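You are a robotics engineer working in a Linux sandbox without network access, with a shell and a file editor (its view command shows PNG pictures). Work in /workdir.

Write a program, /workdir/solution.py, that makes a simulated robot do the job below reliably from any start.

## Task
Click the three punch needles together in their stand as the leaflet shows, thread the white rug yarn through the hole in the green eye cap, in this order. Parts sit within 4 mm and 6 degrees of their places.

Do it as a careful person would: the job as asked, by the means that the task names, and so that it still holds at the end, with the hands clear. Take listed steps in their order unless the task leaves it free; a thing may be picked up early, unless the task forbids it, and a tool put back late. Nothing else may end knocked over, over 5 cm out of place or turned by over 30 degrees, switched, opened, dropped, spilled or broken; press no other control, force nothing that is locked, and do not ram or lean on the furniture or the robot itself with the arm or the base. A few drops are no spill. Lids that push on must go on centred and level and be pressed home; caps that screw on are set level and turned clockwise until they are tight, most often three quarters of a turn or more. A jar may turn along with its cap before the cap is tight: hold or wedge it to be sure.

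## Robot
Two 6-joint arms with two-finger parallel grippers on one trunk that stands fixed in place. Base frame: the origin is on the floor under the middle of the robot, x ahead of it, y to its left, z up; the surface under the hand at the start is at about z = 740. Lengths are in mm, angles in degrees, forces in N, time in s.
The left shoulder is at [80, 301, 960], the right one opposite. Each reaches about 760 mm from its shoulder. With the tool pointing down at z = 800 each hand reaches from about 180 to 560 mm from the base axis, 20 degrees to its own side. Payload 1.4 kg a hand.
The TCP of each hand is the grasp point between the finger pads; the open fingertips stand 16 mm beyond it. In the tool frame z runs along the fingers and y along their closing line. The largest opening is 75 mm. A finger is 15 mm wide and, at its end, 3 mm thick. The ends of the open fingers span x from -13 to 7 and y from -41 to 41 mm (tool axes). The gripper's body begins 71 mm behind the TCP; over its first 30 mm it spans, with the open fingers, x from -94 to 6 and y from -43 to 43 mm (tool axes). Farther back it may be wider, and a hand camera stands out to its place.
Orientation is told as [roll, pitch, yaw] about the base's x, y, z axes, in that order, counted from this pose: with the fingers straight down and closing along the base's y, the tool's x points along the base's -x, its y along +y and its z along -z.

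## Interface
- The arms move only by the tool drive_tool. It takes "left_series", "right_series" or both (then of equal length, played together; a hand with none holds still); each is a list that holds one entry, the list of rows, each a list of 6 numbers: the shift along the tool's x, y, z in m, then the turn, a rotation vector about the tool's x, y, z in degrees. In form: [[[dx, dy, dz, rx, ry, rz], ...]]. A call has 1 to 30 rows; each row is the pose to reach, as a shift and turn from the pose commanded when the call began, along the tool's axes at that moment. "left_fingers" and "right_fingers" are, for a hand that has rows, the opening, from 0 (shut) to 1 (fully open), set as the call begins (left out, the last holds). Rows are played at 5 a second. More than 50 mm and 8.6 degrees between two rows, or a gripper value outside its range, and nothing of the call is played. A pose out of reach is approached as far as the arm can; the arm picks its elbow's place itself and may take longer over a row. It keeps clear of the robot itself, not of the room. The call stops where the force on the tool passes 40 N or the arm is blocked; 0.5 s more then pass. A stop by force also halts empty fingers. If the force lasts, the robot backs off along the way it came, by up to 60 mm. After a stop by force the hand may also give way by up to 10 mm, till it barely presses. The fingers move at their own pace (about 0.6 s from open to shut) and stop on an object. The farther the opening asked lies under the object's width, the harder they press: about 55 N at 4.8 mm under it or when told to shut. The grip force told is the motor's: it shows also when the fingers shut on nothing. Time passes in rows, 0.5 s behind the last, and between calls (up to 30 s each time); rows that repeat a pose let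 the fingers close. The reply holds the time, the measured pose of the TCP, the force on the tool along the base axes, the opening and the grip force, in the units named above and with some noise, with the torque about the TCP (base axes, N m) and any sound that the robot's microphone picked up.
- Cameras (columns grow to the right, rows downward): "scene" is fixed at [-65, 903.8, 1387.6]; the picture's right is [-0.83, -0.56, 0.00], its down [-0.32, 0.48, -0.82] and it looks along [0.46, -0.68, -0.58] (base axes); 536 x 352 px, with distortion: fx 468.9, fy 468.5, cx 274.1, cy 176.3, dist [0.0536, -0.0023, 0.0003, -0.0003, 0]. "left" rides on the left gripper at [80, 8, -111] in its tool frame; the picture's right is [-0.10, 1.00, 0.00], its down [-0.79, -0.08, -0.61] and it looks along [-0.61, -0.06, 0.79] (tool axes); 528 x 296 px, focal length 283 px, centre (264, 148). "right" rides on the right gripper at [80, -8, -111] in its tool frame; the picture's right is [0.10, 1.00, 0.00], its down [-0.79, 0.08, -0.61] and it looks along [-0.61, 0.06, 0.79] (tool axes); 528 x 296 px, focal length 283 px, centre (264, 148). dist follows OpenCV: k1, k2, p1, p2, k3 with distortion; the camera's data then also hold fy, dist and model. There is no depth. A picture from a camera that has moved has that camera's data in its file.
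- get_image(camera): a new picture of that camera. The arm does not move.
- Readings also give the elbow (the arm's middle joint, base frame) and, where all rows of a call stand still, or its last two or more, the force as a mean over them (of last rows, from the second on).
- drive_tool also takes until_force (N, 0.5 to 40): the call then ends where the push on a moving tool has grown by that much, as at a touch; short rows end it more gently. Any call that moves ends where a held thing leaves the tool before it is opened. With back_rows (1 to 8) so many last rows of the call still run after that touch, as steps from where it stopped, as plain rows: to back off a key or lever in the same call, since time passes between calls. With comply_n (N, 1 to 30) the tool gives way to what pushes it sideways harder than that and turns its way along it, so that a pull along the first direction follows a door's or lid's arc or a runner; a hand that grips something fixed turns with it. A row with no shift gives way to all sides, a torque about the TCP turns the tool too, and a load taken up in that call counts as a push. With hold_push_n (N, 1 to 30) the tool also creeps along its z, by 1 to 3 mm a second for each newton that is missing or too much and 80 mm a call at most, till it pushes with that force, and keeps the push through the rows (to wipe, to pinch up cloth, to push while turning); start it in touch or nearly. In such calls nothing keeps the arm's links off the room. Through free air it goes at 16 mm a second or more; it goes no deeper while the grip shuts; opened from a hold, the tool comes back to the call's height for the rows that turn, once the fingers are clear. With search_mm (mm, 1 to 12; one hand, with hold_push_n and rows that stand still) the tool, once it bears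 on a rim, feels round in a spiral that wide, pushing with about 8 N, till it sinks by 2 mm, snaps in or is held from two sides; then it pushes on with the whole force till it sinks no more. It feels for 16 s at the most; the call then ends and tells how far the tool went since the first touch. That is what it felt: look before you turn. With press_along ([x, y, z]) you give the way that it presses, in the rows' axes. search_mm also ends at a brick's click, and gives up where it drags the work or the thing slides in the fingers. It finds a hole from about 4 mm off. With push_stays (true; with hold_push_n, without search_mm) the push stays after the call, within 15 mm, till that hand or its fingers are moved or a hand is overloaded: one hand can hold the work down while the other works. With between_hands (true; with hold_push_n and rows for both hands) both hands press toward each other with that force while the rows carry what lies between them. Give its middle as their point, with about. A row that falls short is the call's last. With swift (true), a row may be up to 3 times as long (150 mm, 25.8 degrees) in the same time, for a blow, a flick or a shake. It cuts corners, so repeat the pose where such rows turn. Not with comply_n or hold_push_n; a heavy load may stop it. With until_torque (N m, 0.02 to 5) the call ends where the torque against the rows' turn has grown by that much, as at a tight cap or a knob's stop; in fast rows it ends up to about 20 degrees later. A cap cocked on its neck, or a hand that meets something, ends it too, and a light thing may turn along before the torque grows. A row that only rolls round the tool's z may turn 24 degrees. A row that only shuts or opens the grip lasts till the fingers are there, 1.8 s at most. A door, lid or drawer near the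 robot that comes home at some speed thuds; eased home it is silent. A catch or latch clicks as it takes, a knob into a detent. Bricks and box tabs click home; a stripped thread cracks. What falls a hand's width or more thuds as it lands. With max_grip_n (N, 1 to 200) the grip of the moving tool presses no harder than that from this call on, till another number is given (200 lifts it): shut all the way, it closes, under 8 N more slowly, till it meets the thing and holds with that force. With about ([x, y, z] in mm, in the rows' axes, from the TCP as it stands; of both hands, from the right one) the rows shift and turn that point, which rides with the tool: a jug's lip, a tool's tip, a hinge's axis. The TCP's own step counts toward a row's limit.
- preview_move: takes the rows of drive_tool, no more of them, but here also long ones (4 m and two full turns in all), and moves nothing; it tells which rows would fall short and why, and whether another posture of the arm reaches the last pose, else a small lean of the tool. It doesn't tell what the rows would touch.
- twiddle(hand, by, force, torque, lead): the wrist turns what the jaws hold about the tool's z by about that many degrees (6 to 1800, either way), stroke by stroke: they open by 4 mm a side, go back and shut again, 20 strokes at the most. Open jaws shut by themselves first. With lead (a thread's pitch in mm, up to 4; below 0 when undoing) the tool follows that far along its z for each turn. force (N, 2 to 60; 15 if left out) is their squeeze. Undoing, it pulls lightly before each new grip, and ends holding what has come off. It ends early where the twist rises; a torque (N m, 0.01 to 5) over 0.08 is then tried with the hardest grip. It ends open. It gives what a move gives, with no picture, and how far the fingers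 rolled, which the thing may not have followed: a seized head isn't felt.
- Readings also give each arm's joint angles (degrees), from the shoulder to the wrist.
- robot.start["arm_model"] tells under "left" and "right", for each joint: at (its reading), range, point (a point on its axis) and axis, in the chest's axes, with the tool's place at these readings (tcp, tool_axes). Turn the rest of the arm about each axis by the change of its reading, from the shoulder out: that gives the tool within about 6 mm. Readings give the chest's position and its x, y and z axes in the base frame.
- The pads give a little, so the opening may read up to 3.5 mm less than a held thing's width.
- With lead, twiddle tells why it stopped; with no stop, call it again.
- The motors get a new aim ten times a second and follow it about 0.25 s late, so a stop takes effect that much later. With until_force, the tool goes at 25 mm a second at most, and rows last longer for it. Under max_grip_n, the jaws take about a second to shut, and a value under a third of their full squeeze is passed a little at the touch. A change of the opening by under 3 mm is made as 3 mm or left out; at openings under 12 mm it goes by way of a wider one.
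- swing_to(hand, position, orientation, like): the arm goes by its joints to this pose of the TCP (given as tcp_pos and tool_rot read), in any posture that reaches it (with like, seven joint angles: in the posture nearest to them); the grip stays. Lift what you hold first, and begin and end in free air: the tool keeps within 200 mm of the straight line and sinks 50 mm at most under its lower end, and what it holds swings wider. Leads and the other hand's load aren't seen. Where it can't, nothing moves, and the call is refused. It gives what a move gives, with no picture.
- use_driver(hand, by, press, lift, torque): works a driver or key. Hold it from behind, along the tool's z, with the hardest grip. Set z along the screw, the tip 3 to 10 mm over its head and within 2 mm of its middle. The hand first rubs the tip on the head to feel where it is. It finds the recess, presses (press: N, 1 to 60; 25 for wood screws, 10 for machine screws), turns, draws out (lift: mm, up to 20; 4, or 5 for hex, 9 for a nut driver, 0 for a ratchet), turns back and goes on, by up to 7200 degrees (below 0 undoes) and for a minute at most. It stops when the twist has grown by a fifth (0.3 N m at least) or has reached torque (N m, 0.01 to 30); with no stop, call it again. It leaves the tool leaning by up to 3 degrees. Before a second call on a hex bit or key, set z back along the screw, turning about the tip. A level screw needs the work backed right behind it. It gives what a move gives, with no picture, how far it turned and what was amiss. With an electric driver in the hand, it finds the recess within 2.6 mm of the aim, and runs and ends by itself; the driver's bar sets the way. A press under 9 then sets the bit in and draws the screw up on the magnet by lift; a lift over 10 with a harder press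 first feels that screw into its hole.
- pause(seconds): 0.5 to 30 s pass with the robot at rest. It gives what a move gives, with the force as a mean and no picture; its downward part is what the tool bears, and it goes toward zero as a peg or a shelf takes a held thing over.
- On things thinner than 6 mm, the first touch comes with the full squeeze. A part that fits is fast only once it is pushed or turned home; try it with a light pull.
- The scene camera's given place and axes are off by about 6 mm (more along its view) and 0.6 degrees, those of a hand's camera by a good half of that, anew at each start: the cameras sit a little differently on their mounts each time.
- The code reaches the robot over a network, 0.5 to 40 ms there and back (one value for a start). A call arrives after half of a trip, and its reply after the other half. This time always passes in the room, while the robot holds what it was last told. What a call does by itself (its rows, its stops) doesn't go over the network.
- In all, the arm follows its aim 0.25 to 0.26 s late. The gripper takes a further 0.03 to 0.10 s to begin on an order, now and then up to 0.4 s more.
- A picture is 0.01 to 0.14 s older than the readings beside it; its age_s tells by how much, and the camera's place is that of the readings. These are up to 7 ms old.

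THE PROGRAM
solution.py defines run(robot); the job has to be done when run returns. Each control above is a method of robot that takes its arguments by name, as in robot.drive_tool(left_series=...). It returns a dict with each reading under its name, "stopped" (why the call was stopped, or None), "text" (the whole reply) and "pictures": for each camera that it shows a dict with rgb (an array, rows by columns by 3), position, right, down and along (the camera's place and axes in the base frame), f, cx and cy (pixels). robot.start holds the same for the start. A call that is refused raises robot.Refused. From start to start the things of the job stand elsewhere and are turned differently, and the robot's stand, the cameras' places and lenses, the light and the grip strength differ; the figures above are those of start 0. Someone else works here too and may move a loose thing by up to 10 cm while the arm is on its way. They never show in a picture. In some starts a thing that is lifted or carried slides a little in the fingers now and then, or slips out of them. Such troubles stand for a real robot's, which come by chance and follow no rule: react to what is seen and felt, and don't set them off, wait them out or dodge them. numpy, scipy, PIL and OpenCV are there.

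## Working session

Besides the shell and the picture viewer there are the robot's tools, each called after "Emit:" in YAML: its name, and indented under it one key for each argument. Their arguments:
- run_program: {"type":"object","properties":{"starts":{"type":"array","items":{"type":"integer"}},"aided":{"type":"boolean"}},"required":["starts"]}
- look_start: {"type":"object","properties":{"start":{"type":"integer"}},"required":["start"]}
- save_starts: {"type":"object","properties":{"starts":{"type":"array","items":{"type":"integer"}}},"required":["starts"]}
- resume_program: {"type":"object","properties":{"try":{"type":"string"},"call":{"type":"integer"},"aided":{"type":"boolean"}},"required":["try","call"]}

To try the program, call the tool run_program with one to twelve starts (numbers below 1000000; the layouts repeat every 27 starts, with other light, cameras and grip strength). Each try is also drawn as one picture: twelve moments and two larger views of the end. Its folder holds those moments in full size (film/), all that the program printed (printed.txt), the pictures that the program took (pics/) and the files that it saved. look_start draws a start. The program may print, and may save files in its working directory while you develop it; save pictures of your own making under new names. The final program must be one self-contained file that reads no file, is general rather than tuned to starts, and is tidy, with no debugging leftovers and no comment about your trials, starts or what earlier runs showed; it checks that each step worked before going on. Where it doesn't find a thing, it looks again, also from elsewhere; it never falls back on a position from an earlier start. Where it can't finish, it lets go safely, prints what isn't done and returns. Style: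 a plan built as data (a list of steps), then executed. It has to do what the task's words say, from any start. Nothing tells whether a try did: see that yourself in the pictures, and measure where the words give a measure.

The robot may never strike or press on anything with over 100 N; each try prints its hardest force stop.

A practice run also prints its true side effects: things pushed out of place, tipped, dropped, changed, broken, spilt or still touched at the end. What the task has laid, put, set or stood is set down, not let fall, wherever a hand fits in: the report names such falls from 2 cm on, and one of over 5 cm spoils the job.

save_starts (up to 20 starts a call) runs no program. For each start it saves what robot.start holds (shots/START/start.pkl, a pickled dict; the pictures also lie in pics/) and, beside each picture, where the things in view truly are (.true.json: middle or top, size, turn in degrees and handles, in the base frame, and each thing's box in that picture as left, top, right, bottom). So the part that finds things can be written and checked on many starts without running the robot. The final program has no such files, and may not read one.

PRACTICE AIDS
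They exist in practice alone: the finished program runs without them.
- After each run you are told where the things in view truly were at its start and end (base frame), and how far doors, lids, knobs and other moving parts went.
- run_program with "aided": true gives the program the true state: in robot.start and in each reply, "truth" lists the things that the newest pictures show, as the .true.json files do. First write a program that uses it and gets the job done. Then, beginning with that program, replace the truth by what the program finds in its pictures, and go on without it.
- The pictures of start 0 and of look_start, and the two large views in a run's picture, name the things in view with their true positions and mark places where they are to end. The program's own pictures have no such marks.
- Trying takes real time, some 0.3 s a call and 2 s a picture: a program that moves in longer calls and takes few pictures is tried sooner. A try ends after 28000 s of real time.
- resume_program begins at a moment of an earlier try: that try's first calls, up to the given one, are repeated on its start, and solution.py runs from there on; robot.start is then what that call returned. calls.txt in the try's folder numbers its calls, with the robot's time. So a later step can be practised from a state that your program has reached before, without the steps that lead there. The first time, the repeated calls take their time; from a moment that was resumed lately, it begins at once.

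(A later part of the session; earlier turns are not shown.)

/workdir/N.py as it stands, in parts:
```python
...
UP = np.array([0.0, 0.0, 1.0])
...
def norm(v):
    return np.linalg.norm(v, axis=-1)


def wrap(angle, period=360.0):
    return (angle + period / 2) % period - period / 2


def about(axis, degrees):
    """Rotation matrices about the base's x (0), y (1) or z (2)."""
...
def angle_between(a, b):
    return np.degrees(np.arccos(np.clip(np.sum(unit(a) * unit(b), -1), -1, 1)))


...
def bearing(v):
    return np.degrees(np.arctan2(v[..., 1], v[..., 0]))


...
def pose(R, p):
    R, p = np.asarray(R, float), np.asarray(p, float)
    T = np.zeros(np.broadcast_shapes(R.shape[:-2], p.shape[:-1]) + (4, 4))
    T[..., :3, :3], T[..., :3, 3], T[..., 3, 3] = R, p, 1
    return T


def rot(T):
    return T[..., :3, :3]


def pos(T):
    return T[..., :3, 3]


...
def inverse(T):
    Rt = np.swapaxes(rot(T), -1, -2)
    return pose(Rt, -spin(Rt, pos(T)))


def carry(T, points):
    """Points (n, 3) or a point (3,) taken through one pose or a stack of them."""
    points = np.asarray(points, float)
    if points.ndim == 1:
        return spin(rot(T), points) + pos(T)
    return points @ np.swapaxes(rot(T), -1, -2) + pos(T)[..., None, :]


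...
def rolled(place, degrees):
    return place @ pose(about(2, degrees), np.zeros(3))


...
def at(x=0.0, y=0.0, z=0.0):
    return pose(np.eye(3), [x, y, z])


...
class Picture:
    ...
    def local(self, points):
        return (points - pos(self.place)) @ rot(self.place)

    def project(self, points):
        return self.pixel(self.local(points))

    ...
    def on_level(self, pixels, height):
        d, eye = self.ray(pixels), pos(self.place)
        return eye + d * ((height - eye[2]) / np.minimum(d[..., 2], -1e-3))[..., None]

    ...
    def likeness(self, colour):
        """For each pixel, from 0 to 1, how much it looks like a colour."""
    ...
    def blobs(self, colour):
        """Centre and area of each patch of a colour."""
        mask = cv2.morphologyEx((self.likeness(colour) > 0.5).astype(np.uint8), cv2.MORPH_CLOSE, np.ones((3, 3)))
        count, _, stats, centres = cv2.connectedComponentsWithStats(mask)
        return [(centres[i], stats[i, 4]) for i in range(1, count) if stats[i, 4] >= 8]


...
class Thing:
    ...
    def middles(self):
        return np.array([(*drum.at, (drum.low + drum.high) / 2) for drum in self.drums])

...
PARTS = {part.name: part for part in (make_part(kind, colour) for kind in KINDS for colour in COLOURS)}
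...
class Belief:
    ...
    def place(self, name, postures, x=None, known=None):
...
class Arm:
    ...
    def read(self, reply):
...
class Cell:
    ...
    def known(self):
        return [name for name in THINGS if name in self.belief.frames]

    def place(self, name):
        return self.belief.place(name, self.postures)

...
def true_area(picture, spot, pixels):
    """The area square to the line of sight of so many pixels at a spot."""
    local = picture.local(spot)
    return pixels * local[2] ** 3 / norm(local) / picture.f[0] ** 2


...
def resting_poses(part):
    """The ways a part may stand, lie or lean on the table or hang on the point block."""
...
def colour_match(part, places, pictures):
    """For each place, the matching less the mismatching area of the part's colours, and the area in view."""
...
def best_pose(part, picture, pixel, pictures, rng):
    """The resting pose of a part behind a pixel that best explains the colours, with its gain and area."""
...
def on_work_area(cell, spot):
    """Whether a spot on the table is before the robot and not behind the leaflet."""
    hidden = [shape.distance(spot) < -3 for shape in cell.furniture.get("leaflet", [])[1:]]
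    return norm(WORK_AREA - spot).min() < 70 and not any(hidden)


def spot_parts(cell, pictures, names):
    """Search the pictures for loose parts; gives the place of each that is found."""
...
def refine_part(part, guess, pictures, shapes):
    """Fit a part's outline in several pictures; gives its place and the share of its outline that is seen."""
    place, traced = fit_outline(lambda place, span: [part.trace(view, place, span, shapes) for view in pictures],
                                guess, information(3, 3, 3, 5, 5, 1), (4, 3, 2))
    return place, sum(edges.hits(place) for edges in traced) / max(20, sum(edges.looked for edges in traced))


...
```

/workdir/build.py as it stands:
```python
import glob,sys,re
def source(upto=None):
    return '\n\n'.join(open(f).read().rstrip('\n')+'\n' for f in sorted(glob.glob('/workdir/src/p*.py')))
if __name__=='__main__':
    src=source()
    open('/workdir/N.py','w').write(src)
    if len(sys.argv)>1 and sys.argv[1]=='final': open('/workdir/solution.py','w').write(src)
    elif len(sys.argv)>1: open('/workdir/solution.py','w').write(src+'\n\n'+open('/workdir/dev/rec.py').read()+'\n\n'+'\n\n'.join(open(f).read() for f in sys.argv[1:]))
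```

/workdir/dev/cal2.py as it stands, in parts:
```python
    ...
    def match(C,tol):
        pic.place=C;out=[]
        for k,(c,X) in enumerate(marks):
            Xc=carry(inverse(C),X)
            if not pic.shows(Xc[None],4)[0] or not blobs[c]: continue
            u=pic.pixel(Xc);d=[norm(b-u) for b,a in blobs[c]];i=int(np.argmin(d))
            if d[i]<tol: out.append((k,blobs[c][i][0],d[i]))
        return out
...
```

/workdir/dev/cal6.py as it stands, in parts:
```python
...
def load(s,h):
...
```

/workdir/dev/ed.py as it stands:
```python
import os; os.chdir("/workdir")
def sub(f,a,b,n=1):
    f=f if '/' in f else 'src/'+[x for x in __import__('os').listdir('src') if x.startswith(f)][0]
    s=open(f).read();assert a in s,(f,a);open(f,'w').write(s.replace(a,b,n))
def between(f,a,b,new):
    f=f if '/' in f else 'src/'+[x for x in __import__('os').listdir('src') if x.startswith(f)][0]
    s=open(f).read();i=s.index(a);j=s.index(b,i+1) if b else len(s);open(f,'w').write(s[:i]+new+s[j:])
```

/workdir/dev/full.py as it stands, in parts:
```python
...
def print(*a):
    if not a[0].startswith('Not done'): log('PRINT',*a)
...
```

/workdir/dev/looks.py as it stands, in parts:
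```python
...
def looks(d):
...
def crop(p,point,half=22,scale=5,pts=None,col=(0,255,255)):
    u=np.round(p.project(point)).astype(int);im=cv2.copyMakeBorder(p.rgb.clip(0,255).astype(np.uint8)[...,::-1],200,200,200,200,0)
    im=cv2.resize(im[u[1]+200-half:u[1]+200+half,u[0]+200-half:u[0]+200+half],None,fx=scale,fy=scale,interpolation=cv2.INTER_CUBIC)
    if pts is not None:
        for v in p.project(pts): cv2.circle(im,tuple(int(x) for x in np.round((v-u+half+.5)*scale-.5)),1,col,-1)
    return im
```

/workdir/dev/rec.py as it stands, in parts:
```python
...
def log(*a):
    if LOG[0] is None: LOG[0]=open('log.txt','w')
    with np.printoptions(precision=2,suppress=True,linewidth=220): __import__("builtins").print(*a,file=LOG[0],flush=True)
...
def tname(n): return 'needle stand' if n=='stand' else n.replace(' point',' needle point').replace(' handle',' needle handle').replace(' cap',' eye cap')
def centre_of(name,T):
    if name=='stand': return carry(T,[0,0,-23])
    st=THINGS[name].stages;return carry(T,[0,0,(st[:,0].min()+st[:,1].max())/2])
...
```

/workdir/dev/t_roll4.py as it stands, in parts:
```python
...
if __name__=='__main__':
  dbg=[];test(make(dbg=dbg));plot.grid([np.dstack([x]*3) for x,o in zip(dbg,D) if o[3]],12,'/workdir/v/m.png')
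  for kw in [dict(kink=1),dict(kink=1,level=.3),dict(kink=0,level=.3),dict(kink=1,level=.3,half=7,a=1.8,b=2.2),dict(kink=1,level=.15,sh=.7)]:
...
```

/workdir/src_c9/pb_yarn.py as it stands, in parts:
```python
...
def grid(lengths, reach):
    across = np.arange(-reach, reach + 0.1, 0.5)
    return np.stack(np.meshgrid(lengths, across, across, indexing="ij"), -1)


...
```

```bash
cd /workdir && cat dev/looks.py; cat dev/load.py | head -40; ls runs | tail -40 | tr '\n' ' '; ls dev | tr '\n' ' '; grep -n "def patches" -A22 src/p3_sight.py; grep -n "def sample" -A12 src/p3_sight.py;  grep -n "def likeness" -A22 src/p3_sight.py; grep -n "def tint" -A12 src/p3_sight.py
```

```text
from load import *
import N
class Un(pickle.Unpickler):
    def persistent_load(self,k): return None if k=='robot' else getattr(N,k[6:])
class FakeArm: pass
def looks(d):
    f=open(f'/workdir/runs/{d}/looks.pkl','rb')
    while True:
        try: k,n,B,p,furn,gaps,T=Un(f).load()
        except EOFError: return
        for h in HANDS:
            if (h,'stretch') not in B.slots: B.renew((h,'stretch'),*ARM_ERRORS['stretch'][::-1])
        cell=Cell.__new__(Cell);cell.belief=B;cell.furniture=furn;cell.arms={};cell.rng=np.random.default_rng(0)
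        for h in HANDS:
            a=FakeArm();a.q=p.postures[h];a.gap=gaps[h];a.tool=B.tool(h,a.q);cell.arms[h]=a
        p.rgb=p.rgb.astype(np.float32);p.after=p.place;cell.situate(p)
        yield k,n,cell,p,{t['name']:t for t in T or []}
def crop(p,point,half=22,scale=5,pts=None,col=(0,255,255)):
    u=np.round(p.project(point)).astype(int);im=cv2.copyMakeBorder(p.rgb.clip(0,255).astype(np.uint8)[...,::-1],200,200,200,200,0)
    im=cv2.resize(im[u[1]+200-half:u[1]+200+half,u[0]+200-half:u[0]+200+half],None,fx=scale,fy=scale,interpolation=cv2.INTER_CUBIC)
    if pts is not None:
        for v in p.project(pts): cv2.circle(im,tuple(int(x) for x in np.round((v-u+half+.5)*scale-.5)),1,col,-1)
    return im
import sys;sys.path.insert(0,'/workdir');sys.path.insert(0,'/workdir/dev')
from N import *
import pickle
np.set_printoptions(precision=2,suppress=True,linewidth=220)
def records(d):
    f=open(f'/workdir/runs/{d}/rec.pkl','rb')
    while True:
        try: yield pickle.load(f)
        except Exception: return
import truth as TR,time
class Still:
    def __init__(self,d): self.start=next(records(d))[2]
def load_survey(d):
    cell=Cell(Still(d));pics=[]
    for D in pickle.load(open(f'/workdir/runs/{d}/survey.pkl','rb')):
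        p=Picture.__new__(Picture);p.__dict__.update(D);p.rgb=p.rgb.astype(np.float32);pics.append(p)
    return cell,pics
def tname(n): return 'needle stand' if n=='stand' else n.replace(' point',' needle point').replace(' handle',' needle handle').replace(' cap',' eye cap')
def centre_of(name,T):
    if name=='stand': return carry(T,[0,0,-23])
    st=THINGS[name].stages;return carry(T,[0,0,(st[:,0].min()+st[:,1].max())/2])
def draw(cell,p,names=None,scale=2,edges=True):
    im=cv2.resize(np.clip(p.rgb,0,255).astype(np.uint8),None,fx=scale,fy=scale,interpolation=cv2.INTER_CUBIC)
    for n in names or cell.known():
        T=cell.belief.place(n,p.postures)
        P=np.vstack([d.outline(carry(inverse(T),pos(p.place)))[0] for d in THINGS[n].drums]);P=carry(T,P);P=P[p.shows(P)]
        for u in p.project(P): cv2.circle(im,tuple(int(x) for x in np.round((u+.5)*scale-.5)),0,(255,255,0) if n in p.found else (255,0,255),-1)
    return im[...,::-1]
016_start0 017_start0 018_start0 019_start0 020_start0 021_start0 022_start0 023_start0 024_start0 025_start0 026_start0 027_start0 029_start0 029_start18 030_start0 030_start18 031_start0 031_start18 032_start18 033_start1 033_start18 033_start2 033_start4 033_start7 033_start9 034_start1 034_start2 034_start9 035_start1 035_start10 035_start11 035_start14 035_start15 035_start16 035_start17 035_start20 035_start21 035_start23 035_start26 035_start8 band.py body.py cal1.py cal2.py cal3.py cal4.py cal5.py cal6.py cal7.py calib.py calls.py ck.py crops.py ed.py exp1.py exp2.py exp3.py exp4.py exp5.py exp6.py fake.py fine.py fine2.py fine3.py fine4.py full.py load.py looks.py push.py rec.py stiff.py stiff2.py survey.py synth.py t_a.py t_aim.py t_b.py t_bev.py t_bev2.py t_block.py t_body.py t_c.py t_d.py t_e.py t_evid.py t_eye.py t_eye2.py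 t_eye3.py t_eyes.py t_eyeviews.py t_feed.py t_feed2.py t_feed3.py t_feeds.py t_find.py t_furn.py t_green.py t_lead.py t_leaf.py t_meet.py t_miss.py t_miss2.py t_mosaic.py t_mount.py t_mount2.py t_pinch.py t_pinches.py t_plan.py t_reach.py t_roll.py t_roll2.py t_roll3.py t_roll4.py t_trace.py t_why.py t_y2.py t_yarn.py t_z.py trace.py x_play.py ylib.py ymont.py 176:    def patches(self):
177-        """Middles of small patches of the surface, and their normals times their areas."""
178-        ring = heading(np.arange(0, 360, 90 if self.kind == "rod" else 30))
179-        count = max(1, round((self.high - self.low) / 4))
180-        heights = self.low + (np.arange(count) + 0.5) * (self.high - self.low) / count
181-        points = [ring * self.radius * (0.3 if self.kind == "rod" else 1) + z * UP for z in heights]
182-        areas = [ring * 2 * np.pi * self.radius * (self.high - self.low) / count / len(ring)] * count
183-        for (z, sign), share in itertools.product(((self.high, 1), (self.low, -1)), (0.5, 0.87)):
184-            if self.kind == "solid":
185-                points.append(ring * self.radius * share + z * UP)
186-                areas.append(np.tile(sign * UP * np.pi * self.radius**2 / 2 / len(ring), (len(ring), 1)))
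187-        return np.vstack(points), np.vstack(areas)
188-
189-
190-@dataclass
191-class Seam:
192-    """A fixed piece of outline."""
193-    colour: str
194-    points: np.ndarray
195-    tangents: np.ndarray
196-    inside: np.ndarray
197-
198-    def outline(self, eye):
89:    def sample(self, colour, points):
90-        return lookup(self.likeness(colour), self.project(points))
91-
92-    def blobs(self, colour):
93-        """Centre and area of each patch of a colour."""
94-        mask = cv2.morphologyEx((self.likeness(colour) > 0.5).astype(np.uint8), cv2.MORPH_CLOSE, np.ones((3, 3)))
95-        count, _, stats, centres = cv2.connectedComponentsWithStats(mask)
96-        return [(centres[i], stats[i, 4]) for i in range(1, count) if stats[i, 4] >= 8]
97-
98-
99-def behind(planes, points):
100-    """Whether the lines from the origin to the points pass through a convex body."""
101-    rate = points @ planes[:, :3].T
71:    def likeness(self, colour):
72-        """For each pixel, from 0 to 1, how much it looks like a colour."""
73-        if colour not in self.maps:
74-            rgb = cv2.GaussianBlur(self.rgb, (0, 0), 0.6)
75-            bright = np.minimum(rgb.max(-1), GLOSS if colour in COLOURS else 255) + 25
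76-            share = tint(rgb, colour) / bright
77-            if colour == "grey":
78-                around = cv2.medianBlur(np.clip(-255 * share, 25, 255).astype(np.uint8), 21) / np.float32(255)
79-                value = 1.25 * (1 - (rgb.max(-1) - rgb.min(-1)) / bright / around)
80-            elif colour == "black":
81-                value = (150 - bright) / 50
82-            else:
83-                if colour == "red":
84-                    share = np.minimum(share, 1.5 * (rgb[..., 0] - rgb[..., 2]) / bright)
85-                value = share / TINT_LEVEL[colour] / 2
86-            self.maps[colour] = np.clip(value, 0, 1).astype(np.float32)
87-        return self.maps[colour]
88-
89-    def sample(self, colour, points):
90-        return lookup(self.likeness(colour), self.project(points))
91-
92-    def blobs(self, colour):
93-        """Centre and area of each patch of a colour."""
11:def tint(rgb, colour):
12-    """How far a pixel departs from wood toward a colour; linear in the pixel."""
13-    return rgb @ np.array(TINT_MIX[colour], np.float32)
14-
15-
16-def lookup(image, pixels):
17-    """Values of an image at fractional pixels."""
18-    flat = np.asarray(pixels, np.float32).reshape(-1, 2)
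19-    padded = np.zeros((-(-len(flat) // 256) * 256, 2), np.float32)
20-    padded[:len(flat)] = flat
21-    values = cv2.remap(image, padded.reshape(-1, 256, 2), None, cv2.INTER_LINEAR, borderMode=cv2.BORDER_REPLICATE)
22-    return values.reshape((len(padded),) + image.shape[2:])[:len(flat)].reshape(np.shape(pixels)[:-1] + image.shape[2:])
23-
```

```bash
cd /workdir && cat > dev/t_confirm.py <<'EOF'
from ck import *
import re,copy
def build():
    out=[]
    for d in sorted(x for x in os.listdir('/workdir/runs') if x[:3] in ('033','034','035')):
        L=open(f'/workdir/runs/{d}/log.txt').read().split('\n');want={}
        for i,l in enumerate(L):
            if '>confirm_part' in l:
                ks=[int(m.group(1)) for x in L[i+1:i+6] if (m:=re.match(r' *look (\d+)',x))][:2]
                if len(ks)==2 and ks[1]==ks[0]+1: want[ks[1]]=' '.join(l.split()[1:3])
        prev=None
        for k,n,cell,p,T in looks(d):
            if k in want and tname(want[k]) in {**prev[1],**T}:
                pics=[prev[0],p]
                for q in pics: q.place=q.after;q.rgb=q.rgb.astype(np.uint8);q.maps={}
                out.append((d,k,want[k],cell,pics,{**prev[1],**T}[tname(want[k])]))
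            prev=(p,T)
    pickle.dump(out,open('/workdir/v/confirms.pkl','wb'));print(len(out))
def data():
    for d,k,n,cell,pics,t in pickle.load(open('/workdir/v/confirms.pkl','rb')):
        for q in pics: q.rgb=q.rgb.astype(np.float32)
        cell.last_seen={};cell.border=0
        yield d,k,n,cell,pics,t
        for q in pics: q.rgb=None;q.maps={}
if __name__=='__main__':
    if not os.path.exists('/workdir/v/confirms.pkl'): build()
    t0=time.time();c=0
    for d,k,n,cell,pics,t in data():
        before=cell.place(n) if n in cell.known() else None
        f=spot_parts(cell,pics,[o for o in PARTS if o==n or o not in cell.known()]);c+=1
        if n not in f: print(d,k,n,'NOT FOUND','off',None if before is None else np.round(centre_of(n,before)-t['centre']),t['tilt']);continue
        P=f[n];e=centre_of(n,P)-t['centre'];dy=wrap(bearing(P[:3,2])-t['yaw'])
        if len(sys.argv)>1 or norm(e)>9 or (PARTS[n].kind!='cap' and t['tilt']>30 and abs(wrap(dy-90))>12): print(d,k,n,e.round(),'dyaw',round(dy),'tilt',round(angle_between(P[:3,2],UP)),t['tilt'])
    print(c,time.time()-t0)
EOF
export OMP_NUM_THREADS=1 OPENBLAS_NUM_THREADS=1; cd dev; timeout 550 python3 t_confirm.py 2>&1 | awk '{k=$0} NR<=70' | cut -c1-120
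```

```text
273
033_start1 24 green point [-11.  -3.  -1.] dyaw -90 tilt 91 90
033_start1 30 green point [-12.  -4.  -0.] dyaw -90 tilt 92 90
033_start1 53 blue point [-10.  -3.   1.] dyaw -90 tilt 92 90
033_start1 55 blue point [-10.  -3.   0.] dyaw -90 tilt 91 90
033_start1 57 blue point [-11.  -3.   0.] dyaw -89 tilt 91 90
033_start1 59 blue point [-11.  -3.   1.] dyaw -89 tilt 93 90
033_start1 61 blue point [-10.  -3.   0.] dyaw -90 tilt 91 90
033_start18 38 blue point [17. -1. -0.] dyaw -89 tilt 91 90
033_start18 44 blue point [18. -2. -0.] dyaw -90 tilt 89 90
033_start18 62 blue point [19. -1. -0.] dyaw -90 tilt 92 90
033_start18 72 red point [21. -2. -0.] dyaw 90 tilt 90 90
033_start18 78 red point [21. -3. -0.] dyaw 90 tilt 89 90
033_start18 88 green point [22. -1.  0.] dyaw -91 tilt 92 90
033_start18 94 green point [22. -1. -0.] dyaw -90 tilt 90 90
033_start18 104 blue handle NOT FOUND off [19. -2. -0.] 93
033_start18 110 blue handle [19. -2.  0.] dyaw 80 tilt 92 93
033_start18 125 red handle [20. -2.  0.] dyaw -85 tilt 93 93
033_start18 140 green handle [20. -2. -0.] dyaw -89 tilt 93 93
033_start18 146 green handle [20. -2. -0.] dyaw -80 tilt 93 93
033_start18 161 blue cap [20. -0. -1.] dyaw 18 tilt 5 0
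033_start18 216 red cap [23. -1. -1.] dyaw 108 tilt 0 0
033_start18 220 red cap [22. -2.  0.] dyaw -66 tilt 3 0
033_start18 224 red cap [21. -1.  0.] dyaw 64 tilt 2 0
033_start18 228 red cap [22. -1.  0.] dyaw -15 tilt 4 0
033_start2 24 green point [21.  3. -0.] dyaw -90 tilt 89 90
033_start2 26 green point [21.  3.  0.] dyaw -90 tilt 90 90
033_start2 28 green point [21.  3.  0.] dyaw -90 tilt 90 90
033_start2 30 green point [22.  3.  0.] dyaw -90 tilt 90 90
033_start2 32 green point [21.  2.  0.] dyaw -90 tilt 90 90
033_start4 24 green point [ 1. -2. -0.] dyaw -89 tilt 89 90
033_start4 30 green point [ 3. -2.  0.] dyaw -89 tilt 90 90
033_start4 43 blue point [ 4. -0.  1.] dyaw -89 tilt 91 90
033_start4 49 blue point [ 4. -0. -0.] dyaw -90 tilt 90 90
033_start4 71 red point [3. 2. 1.] dyaw -90 tilt 91 90
033_start4 111 red handle [ 4. -1.  0.] dyaw -157 tilt 86 93
033_start7 24 blue point [-7.  3.  0.] dyaw -89 tilt 91 90
033_start7 30 blue point [-9.  2.  1.] dyaw -90 tilt 90 90
033_start7 48 blue point [-6.  2.  0.] dyaw -89 tilt 90 90
033_start7 98 red handle [-7.  5.  0.] dyaw -83 tilt 92 93
033_start7 100 red handle [-7.  5.  0.] dyaw -83 tilt 93 93
033_start7 102 red handle [-7.  5.  0.] dyaw -83 tilt 92 93
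033_start7 104 red handle [-7.  5.  0.] dyaw -83 tilt 92 93
033_start7 106 red handle [-7.  6.  0.] dyaw -83 tilt 92 93
033_start9 24 blue point [ 8.  1. -0.] dyaw -91 tilt 91 90
033_start9 30 blue point [7. 1. 0.] dyaw -90 tilt 91 90
033_start9 42 green point [8. 1. 0.] dyaw -89 tilt 91 90
033_start9 48 green point [7. 0. 0.] dyaw -90 tilt 89 90
033_start9 69 green point [7. 1. 0.] dyaw -90 tilt 90 90
033_start9 79 red point [8. 0. 0.] dyaw -90 tilt 91 90
033_start9 97 blue handle [ 8.  1. -0.] dyaw 6 tilt 102 102
033_start9 112 green handle [ 7.  1. -0.] dyaw -80 tilt 93 93
033_start9 127 red handle [8. 1. 0.] dyaw -71 tilt 93 93
034_start1 45 green point [-15.  -5.   0.] dyaw -90 tilt 92 90
034_start1 51 green point [-14.  -3.  -0.] dyaw -91 tilt 89 90
034_start1 93 blue point [-13.  -1.   0.] dyaw -88 tilt 93 90
034_start1 99 blue point NOT FOUND off [-164. -153.    0.] 90
034_start1 113 blue point [-14.  -2.   0.] dyaw 90 tilt 90 90
034_start1 118 blue point NOT FOUND off [-184. -153.    0.] 90
034_start1 125 blue point [-13.  -1.  -1.] dyaw 89 tilt 90 90
034_start1 131 blue point [-13.  -2.   0.] dyaw 90 tilt 90 90
034_start1 144 red point [-13.  -2.   0.] dyaw 91 tilt 92 90
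034_start1 157 green handle [-14.  -2.   0.] dyaw -84 tilt 93 93
034_start1 172 blue handle [-13.  -1.   0.] dyaw -85 tilt 93 93
034_start1 180 blue handle [-12.  -2.  -0.] dyaw -87 tilt 92 93
034_start1 195 red handle [-12.  -2.  -0.] dyaw 87 tilt 93 93
034_start1 201 red handle [-13.  -2.  -0.] dyaw 88 tilt 92 93
034_start1 216 green cap [-14.  -3.  -0.] dyaw 90 tilt 3 0
034_start1 240 blue cap [-13.  -2.  -0.] dyaw 99 tilt 2 0
034_start1 259 red cap [-14.  -3.   1.] dyaw -80 tilt 4 0
```

```bash
cd /workdir && cat > dev/t_confirm2.py <<'EOF'
from t_confirm import *
ims=[];t0=time.time()
for d,k,n,cell,pics,t in data():
    if n not in cell.known(): continue
    before=cell.place(n)
    f=spot_parts(cell,pics,[o for o in PARTS if o==n or o not in cell.known()])
    P=f.get(n);a=None if P is None else angle_between(P[:3,2],before[:3,2])
    if P is None or a>25 or norm(pos(P)-pos(before))>8:
        print(d,k,n,'NOT FOUND' if P is None else (round(a),round(norm(pos(P)-pos(before)))),'truth off',np.round(centre_of(n,before)-t['centre']),t['tilt'])
        for p in pics:
            Q=before if P is None else P
            im=crop(p,pos(before),55,2,carry(Q,np.linspace(PARTS[n].stages[0,0],0,6)[:,None]*UP));cv2.putText(im,f'{d[1:3]}_{d[9:]} {k} {n}',(3,14),0,.45,(255,255,255),1);ims.append(im)
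print(time.time()-t0)
plot.grid(ims[:48],8,'/workdir/v/m.png')
EOF
export OMP_NUM_THREADS=1 OPENBLAS_NUM_THREADS=1; cd dev; timeout 550 python3 t_confirm2.py 2>&1 | cut -c1-120
```

```text
033_start18 104 blue handle NOT FOUND truth off [19. -2. -0.] 93
033_start4 59 red point (4, 61) truth off [37. 51.  0.] 90
033_start4 111 red handle (179, 3) truth off [4. 2. 0.] 93
033_start9 166 green cap (1, 19) truth off [ 19. -15.  -0.] 0
033_start9 171 green cap (10, 23) truth off [ -3. -20.  -0.] 0
034_start1 99 blue point NOT FOUND truth off [-164. -153.    0.] 90
034_start1 118 blue point NOT FOUND truth off [-184. -153.    0.] 90
034_start1 172 blue handle (176, 2) truth off [-11.  -2.   0.] 93
034_start2 30 green point (28, 4) truth off [26.  8.  0.] 90
034_start2 50 blue point NOT FOUND truth off [34. -7.  0.] 90
034_start9 102 green point (55, 14) truth off [28. 12.  0.] 90
035_start1 77 blue point NOT FOUND truth off [-147. -129.    0.] 90
035_start1 90 blue point NOT FOUND truth off [-185. -152.    0.] 90
035_start1 112 blue point NOT FOUND truth off [-197. -144.    0.] 90
035_start1 173 blue handle NOT FOUND truth off [-17.  -8.   0.] 93
035_start1 202 red handle (179, 3) truth off [-18.  -5.   0.] 93
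035_start1 213 red handle (175, 4) truth off [-13.  -8.   0.] 93
035_start1 234 blue handle NOT FOUND truth off [-17.  -6.   0.] 0
035_start10 73 green point (32, 69) truth off [57. 38.  0.] 90
035_start11 69 green point (178, 0) truth off [ 5. -3.  0.] 90
035_start15 28 blue point NOT FOUND truth off [ 79. -11.   0.] 90
035_start15 173 blue cap (16, 11) truth off [12. -4. -0.] 0
035_start20 230 blue cap (5, 11) truth off [  2. -11.  -0.] 0
035_start21 150 green cap (3, 77) truth off [78. 29. -0.] 0
035_start23 30 red point NOT FOUND truth off [-363.  253.    0.] 90
035_start23 58 blue point NOT FOUND truth off [-84.  58.  -0.] 90
035_start23 99 blue cap NOT FOUND truth off [-0.  2.  0.] 0
035_start8 109 green handle (180, 3) truth off [6. 2. 0.] 93
035_start8 113 green handle (176, 4) truth off [4. 6. 0.] 93
32.38936138153076
```

View /workdir/v/m.png

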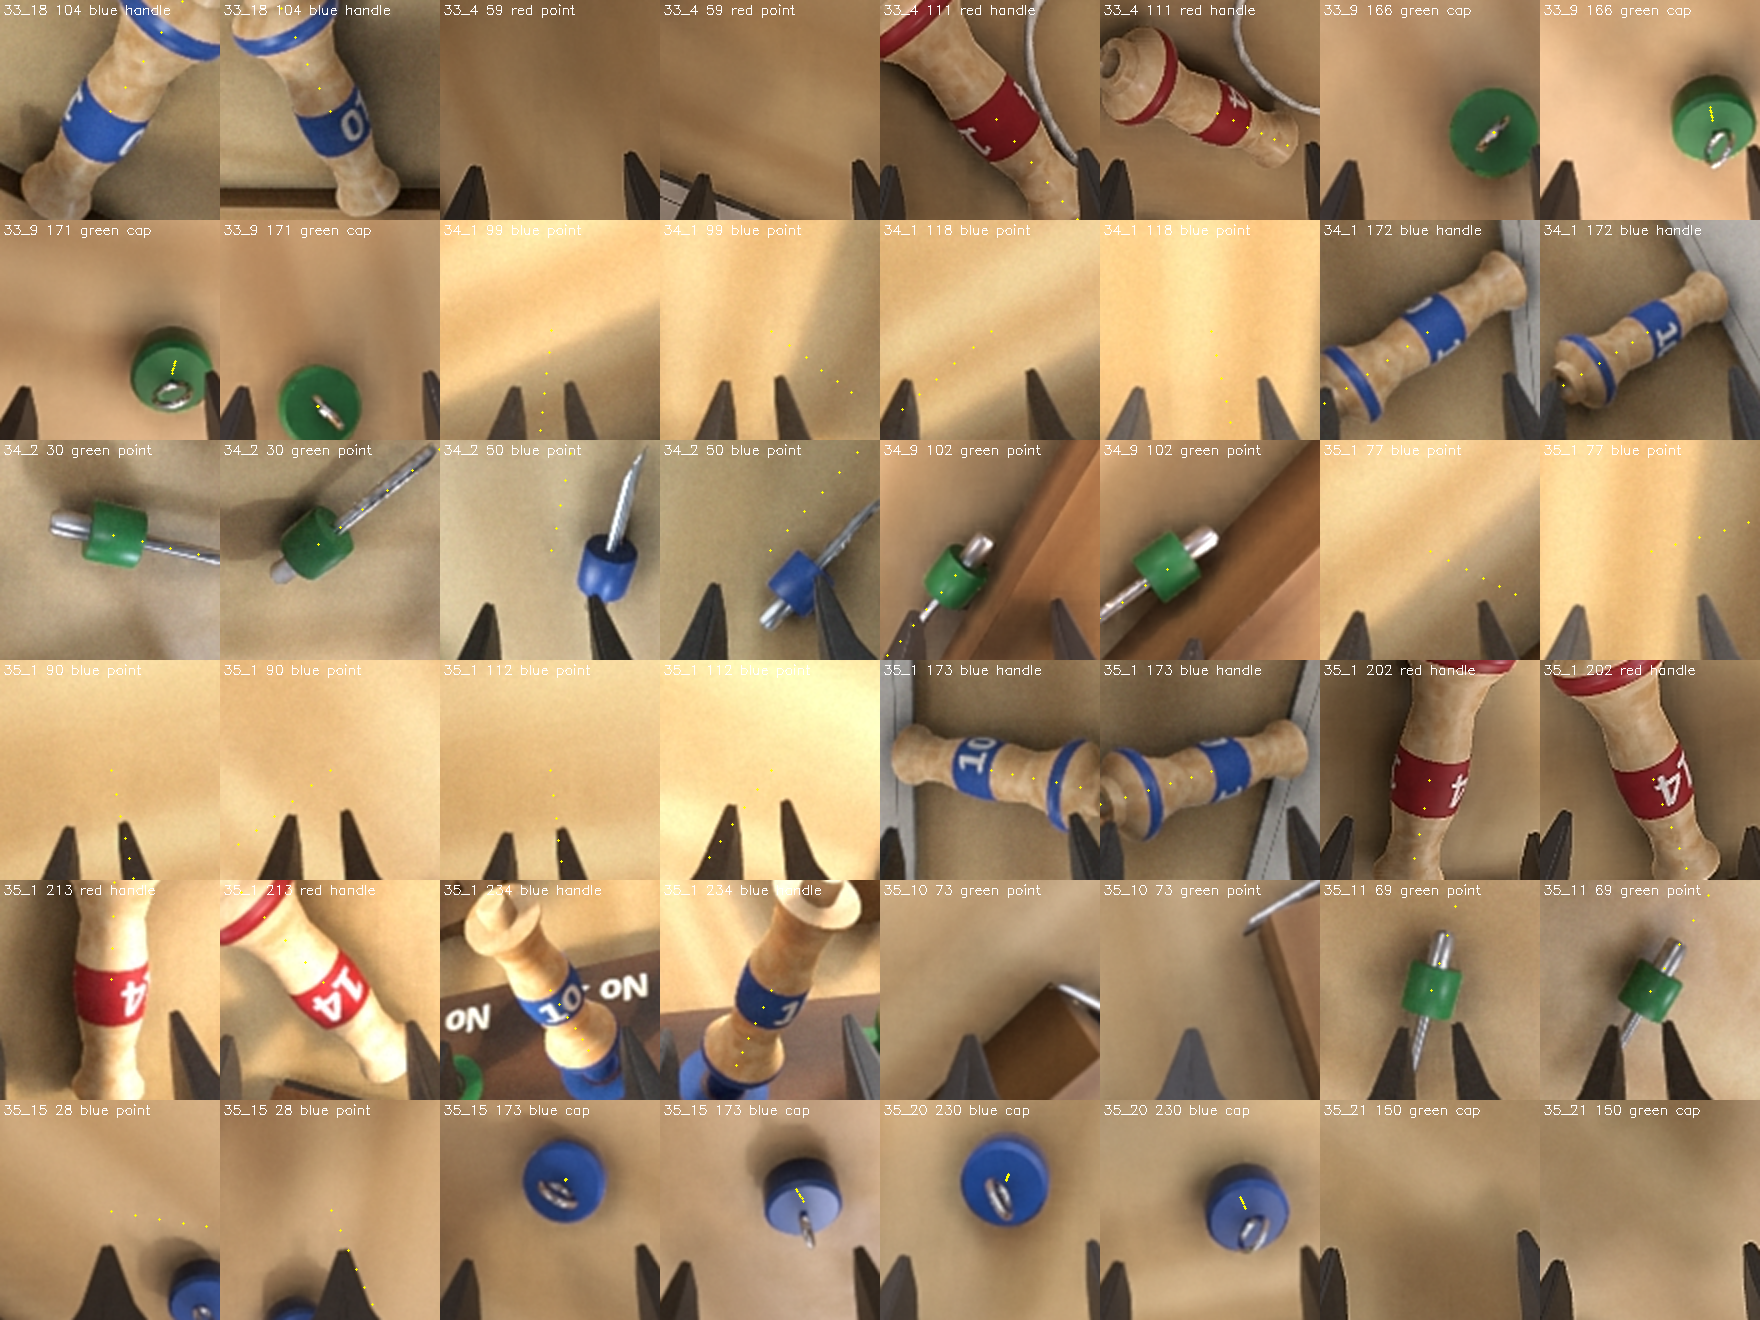

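```bash
cd /workdir && cat > /tmp/e2.py <<'EOF'
import sys;sys.path.insert(0,'/workdir/dev')
from ed import *
between('p8_s','def best_pose','def on_work_area','''def best_pose(part, picture, pixel, pictures, rng):
    """The resting pose of a part behind a pixel that best explains the colours, with its gain and area."""
    def match(places):
        gains, areas = colour_match(part, places, pictures)
        return gains - 40 * (part.kind == "cap") * (places[:, 2, 2] < 0.9), areas

    def polished(place):
        for size in (1.4, 1, 0.6, 0.35):
            jitter = rng.normal(size=(30, 3)) * size * (np.arange(30) > 0)[:, None]
            trials = pose(about(2, 6 * jitter[:, 2]) @ rot(place), pos(place) + jitter * [2.5, 2.5, 0])
            gains, areas = match(trials)
            place = trials[gains.argmax()]
        return gains.max(), areas[gains.argmax()], place

    places = resting_poses(part)
    places[:, :3, 3] = picture.on_level(np.tile(pixel, (len(places), 1)), places[:, 2, 3])
    results = [polished(places[k]) for k in np.argsort(-match(places)[0])[:1 if part.kind == "cap" else 3]]
    best = max(results, key=lambda result: result[0])
    pivot = at(*carry(best[2], part.middles()[0]))
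    end_for_end = polished(rolled(pivot, 180) @ inverse(pivot) @ best[2])
    return max(best, end_for_end, key=lambda result: result[0])


''')
EOF
python3 /tmp/e2.py; grep -n "def between" -A10 dev/ed.py; python3 build.py; export OMP_NUM_THREADS=1 OPENBLAS_NUM_THREADS=1; cd dev; timeout 550 python3 t_confirm2.py 2>&1 | cut -c1-120
```

```text
5:def between(f,a,b,new):
6-    f=f if '/' in f else 'src/'+[x for x in __import__('os').listdir('src') if x.startswith(f)][0]
7-    s=open(f).read();i=s.index(a);j=s.index(b,i+1) if b else len(s);open(f,'w').write(s[:i]+new+s[j:])
033_start4 59 red point (33, 61) truth off [37. 51.  0.] 90
033_start9 166 green cap (1, 19) truth off [ 19. -15.  -0.] 0
033_start9 171 green cap (9, 23) truth off [ -3. -20.  -0.] 0
034_start1 99 blue point NOT FOUND truth off [-164. -153.    0.] 90
034_start1 118 blue point NOT FOUND truth off [-184. -153.    0.] 90
034_start1 172 blue handle (176, 2) truth off [-11.  -2.   0.] 93
034_start2 30 green point (27, 4) truth off [26.  8.  0.] 90
034_start2 50 blue point NOT FOUND truth off [34. -7.  0.] 90
034_start9 102 green point (55, 14) truth off [28. 12.  0.] 90
035_start1 77 blue point NOT FOUND truth off [-147. -129.    0.] 90
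035_start1 90 blue point NOT FOUND truth off [-185. -152.    0.] 90
035_start1 112 blue point NOT FOUND truth off [-197. -144.    0.] 90
035_start1 213 red handle (175, 4) truth off [-13.  -8.   0.] 93
035_start1 234 blue handle NOT FOUND truth off [-17.  -6.   0.] 0
035_start10 73 green point (32, 69) truth off [57. 38.  0.] 90
035_start11 69 green point (178, 0) truth off [ 5. -3.  0.] 90
035_start15 28 blue point (18, 78) truth off [ 79. -11.   0.] 90
035_start15 173 blue cap (15, 11) truth off [12. -4. -0.] 0
035_start20 230 blue cap (5, 11) truth off [  2. -11.  -0.] 0
035_start21 150 green cap (3, 77) truth off [78. 29. -0.] 0
035_start23 30 red point NOT FOUND truth off [-363.  253.    0.] 90
035_start23 58 blue point NOT FOUND truth off [-84.  58.  -0.] 90
035_start23 99 blue cap NOT FOUND truth off [-0.  2.  0.] 0
035_start8 113 green handle (176, 4) truth off [4. 6. 0.] 93
40.08709740638733
```

```bash
cd /workdir && cat > dev/t_confirm3.py <<'EOF'
from t_confirm import *
ims=[]
for d,k,n,cell,pics,t in data():
    if (d,k) not in (('035_start11',69),('035_start23',99),('034_start2',50)): continue
    before=cell.place(n);part=PARTS[n]
    piv=at(*carry(before,part.middles()[0]));fl=rolled(piv,180)@inverse(piv)@before
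    print(d,k,n,pos(before),[norm(p.local(pos(before))).round() for p in pics])
    for p in pics: print(colour_match(part,np.array([before,fl]),[p]),[(c.round(),round(true_area(p,p.on_level(c,749.),a))) for c,a in p.blobs(part.colour)][:6],p.project(pos(before)))
    for P in (before,fl): print(refine_part(part,P,pics,[])[1])
    print(on_work_area(cell,pos(before)))
    for p in pics:
        ims.append(crop(p,pos(before),70,2));q=copy.copy(p);q.rgb=np.dstack([p.likeness('grey'),p.likeness(part.colour),p.likeness('black')])*255;ims.append(crop(q,pos(before),70,2))
plot.grid(ims,4,'/workdir/v/m.png')
EOF
export OMP_NUM_THREADS=1 OPENBLAS_NUM_THREADS=1; cd dev; timeout 550 python3 t_confirm3.py 2>&1 | cut -c1-220
```

```text
034_start2 50 blue point [358.91 244.48 748.  ] [np.float64(173.0), np.float64(172.0)]
(array([-121.57, -121.08]), array([355.28, 349.55])) [(array([294., 102.]), 217)] [267.45  90.74]
(array([-80.88, -49.1 ]), array([308.48, 308.55])) [(array([277., 117.]), 183), (array([ 26., 286.]), 238)] [263.52 100.53]
0.07142857142857142
0.03225806451612903
True
035_start11 69 green point [305.08 502.11 748.04] [np.float64(170.0), np.float64(176.0)]
(array([149.32, 149.76]), array([251.52, 251.76])) [(array([263.,  97.]), 221), (array([ 70., 132.]), 414)] [263.48  96.86]
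(array([141.84, 139.62]), array([264.53, 264.49])) [(array([268.,  99.]), 201), (array([ 27., 124.]), 316)] [268.09  98.49]
0.9719626168224299
0.5862068965517241
True
035_start23 99 blue cap [648.54 605.96 746.5 ] [np.float64(192.0), np.float64(184.0)]
(array([-138.76, -138.77]), array([516.54, 516.54])) [(array([251.,  85.]), 52)] [265.77  89.48]
(array([14.54, 14.53]), array([495.96, 495.97])) [(array([263.,  94.]), 213), (array([252., 102.]), 4)] [257.64  94.84]
0.4032258064516129
0.4032258064516129
True
```

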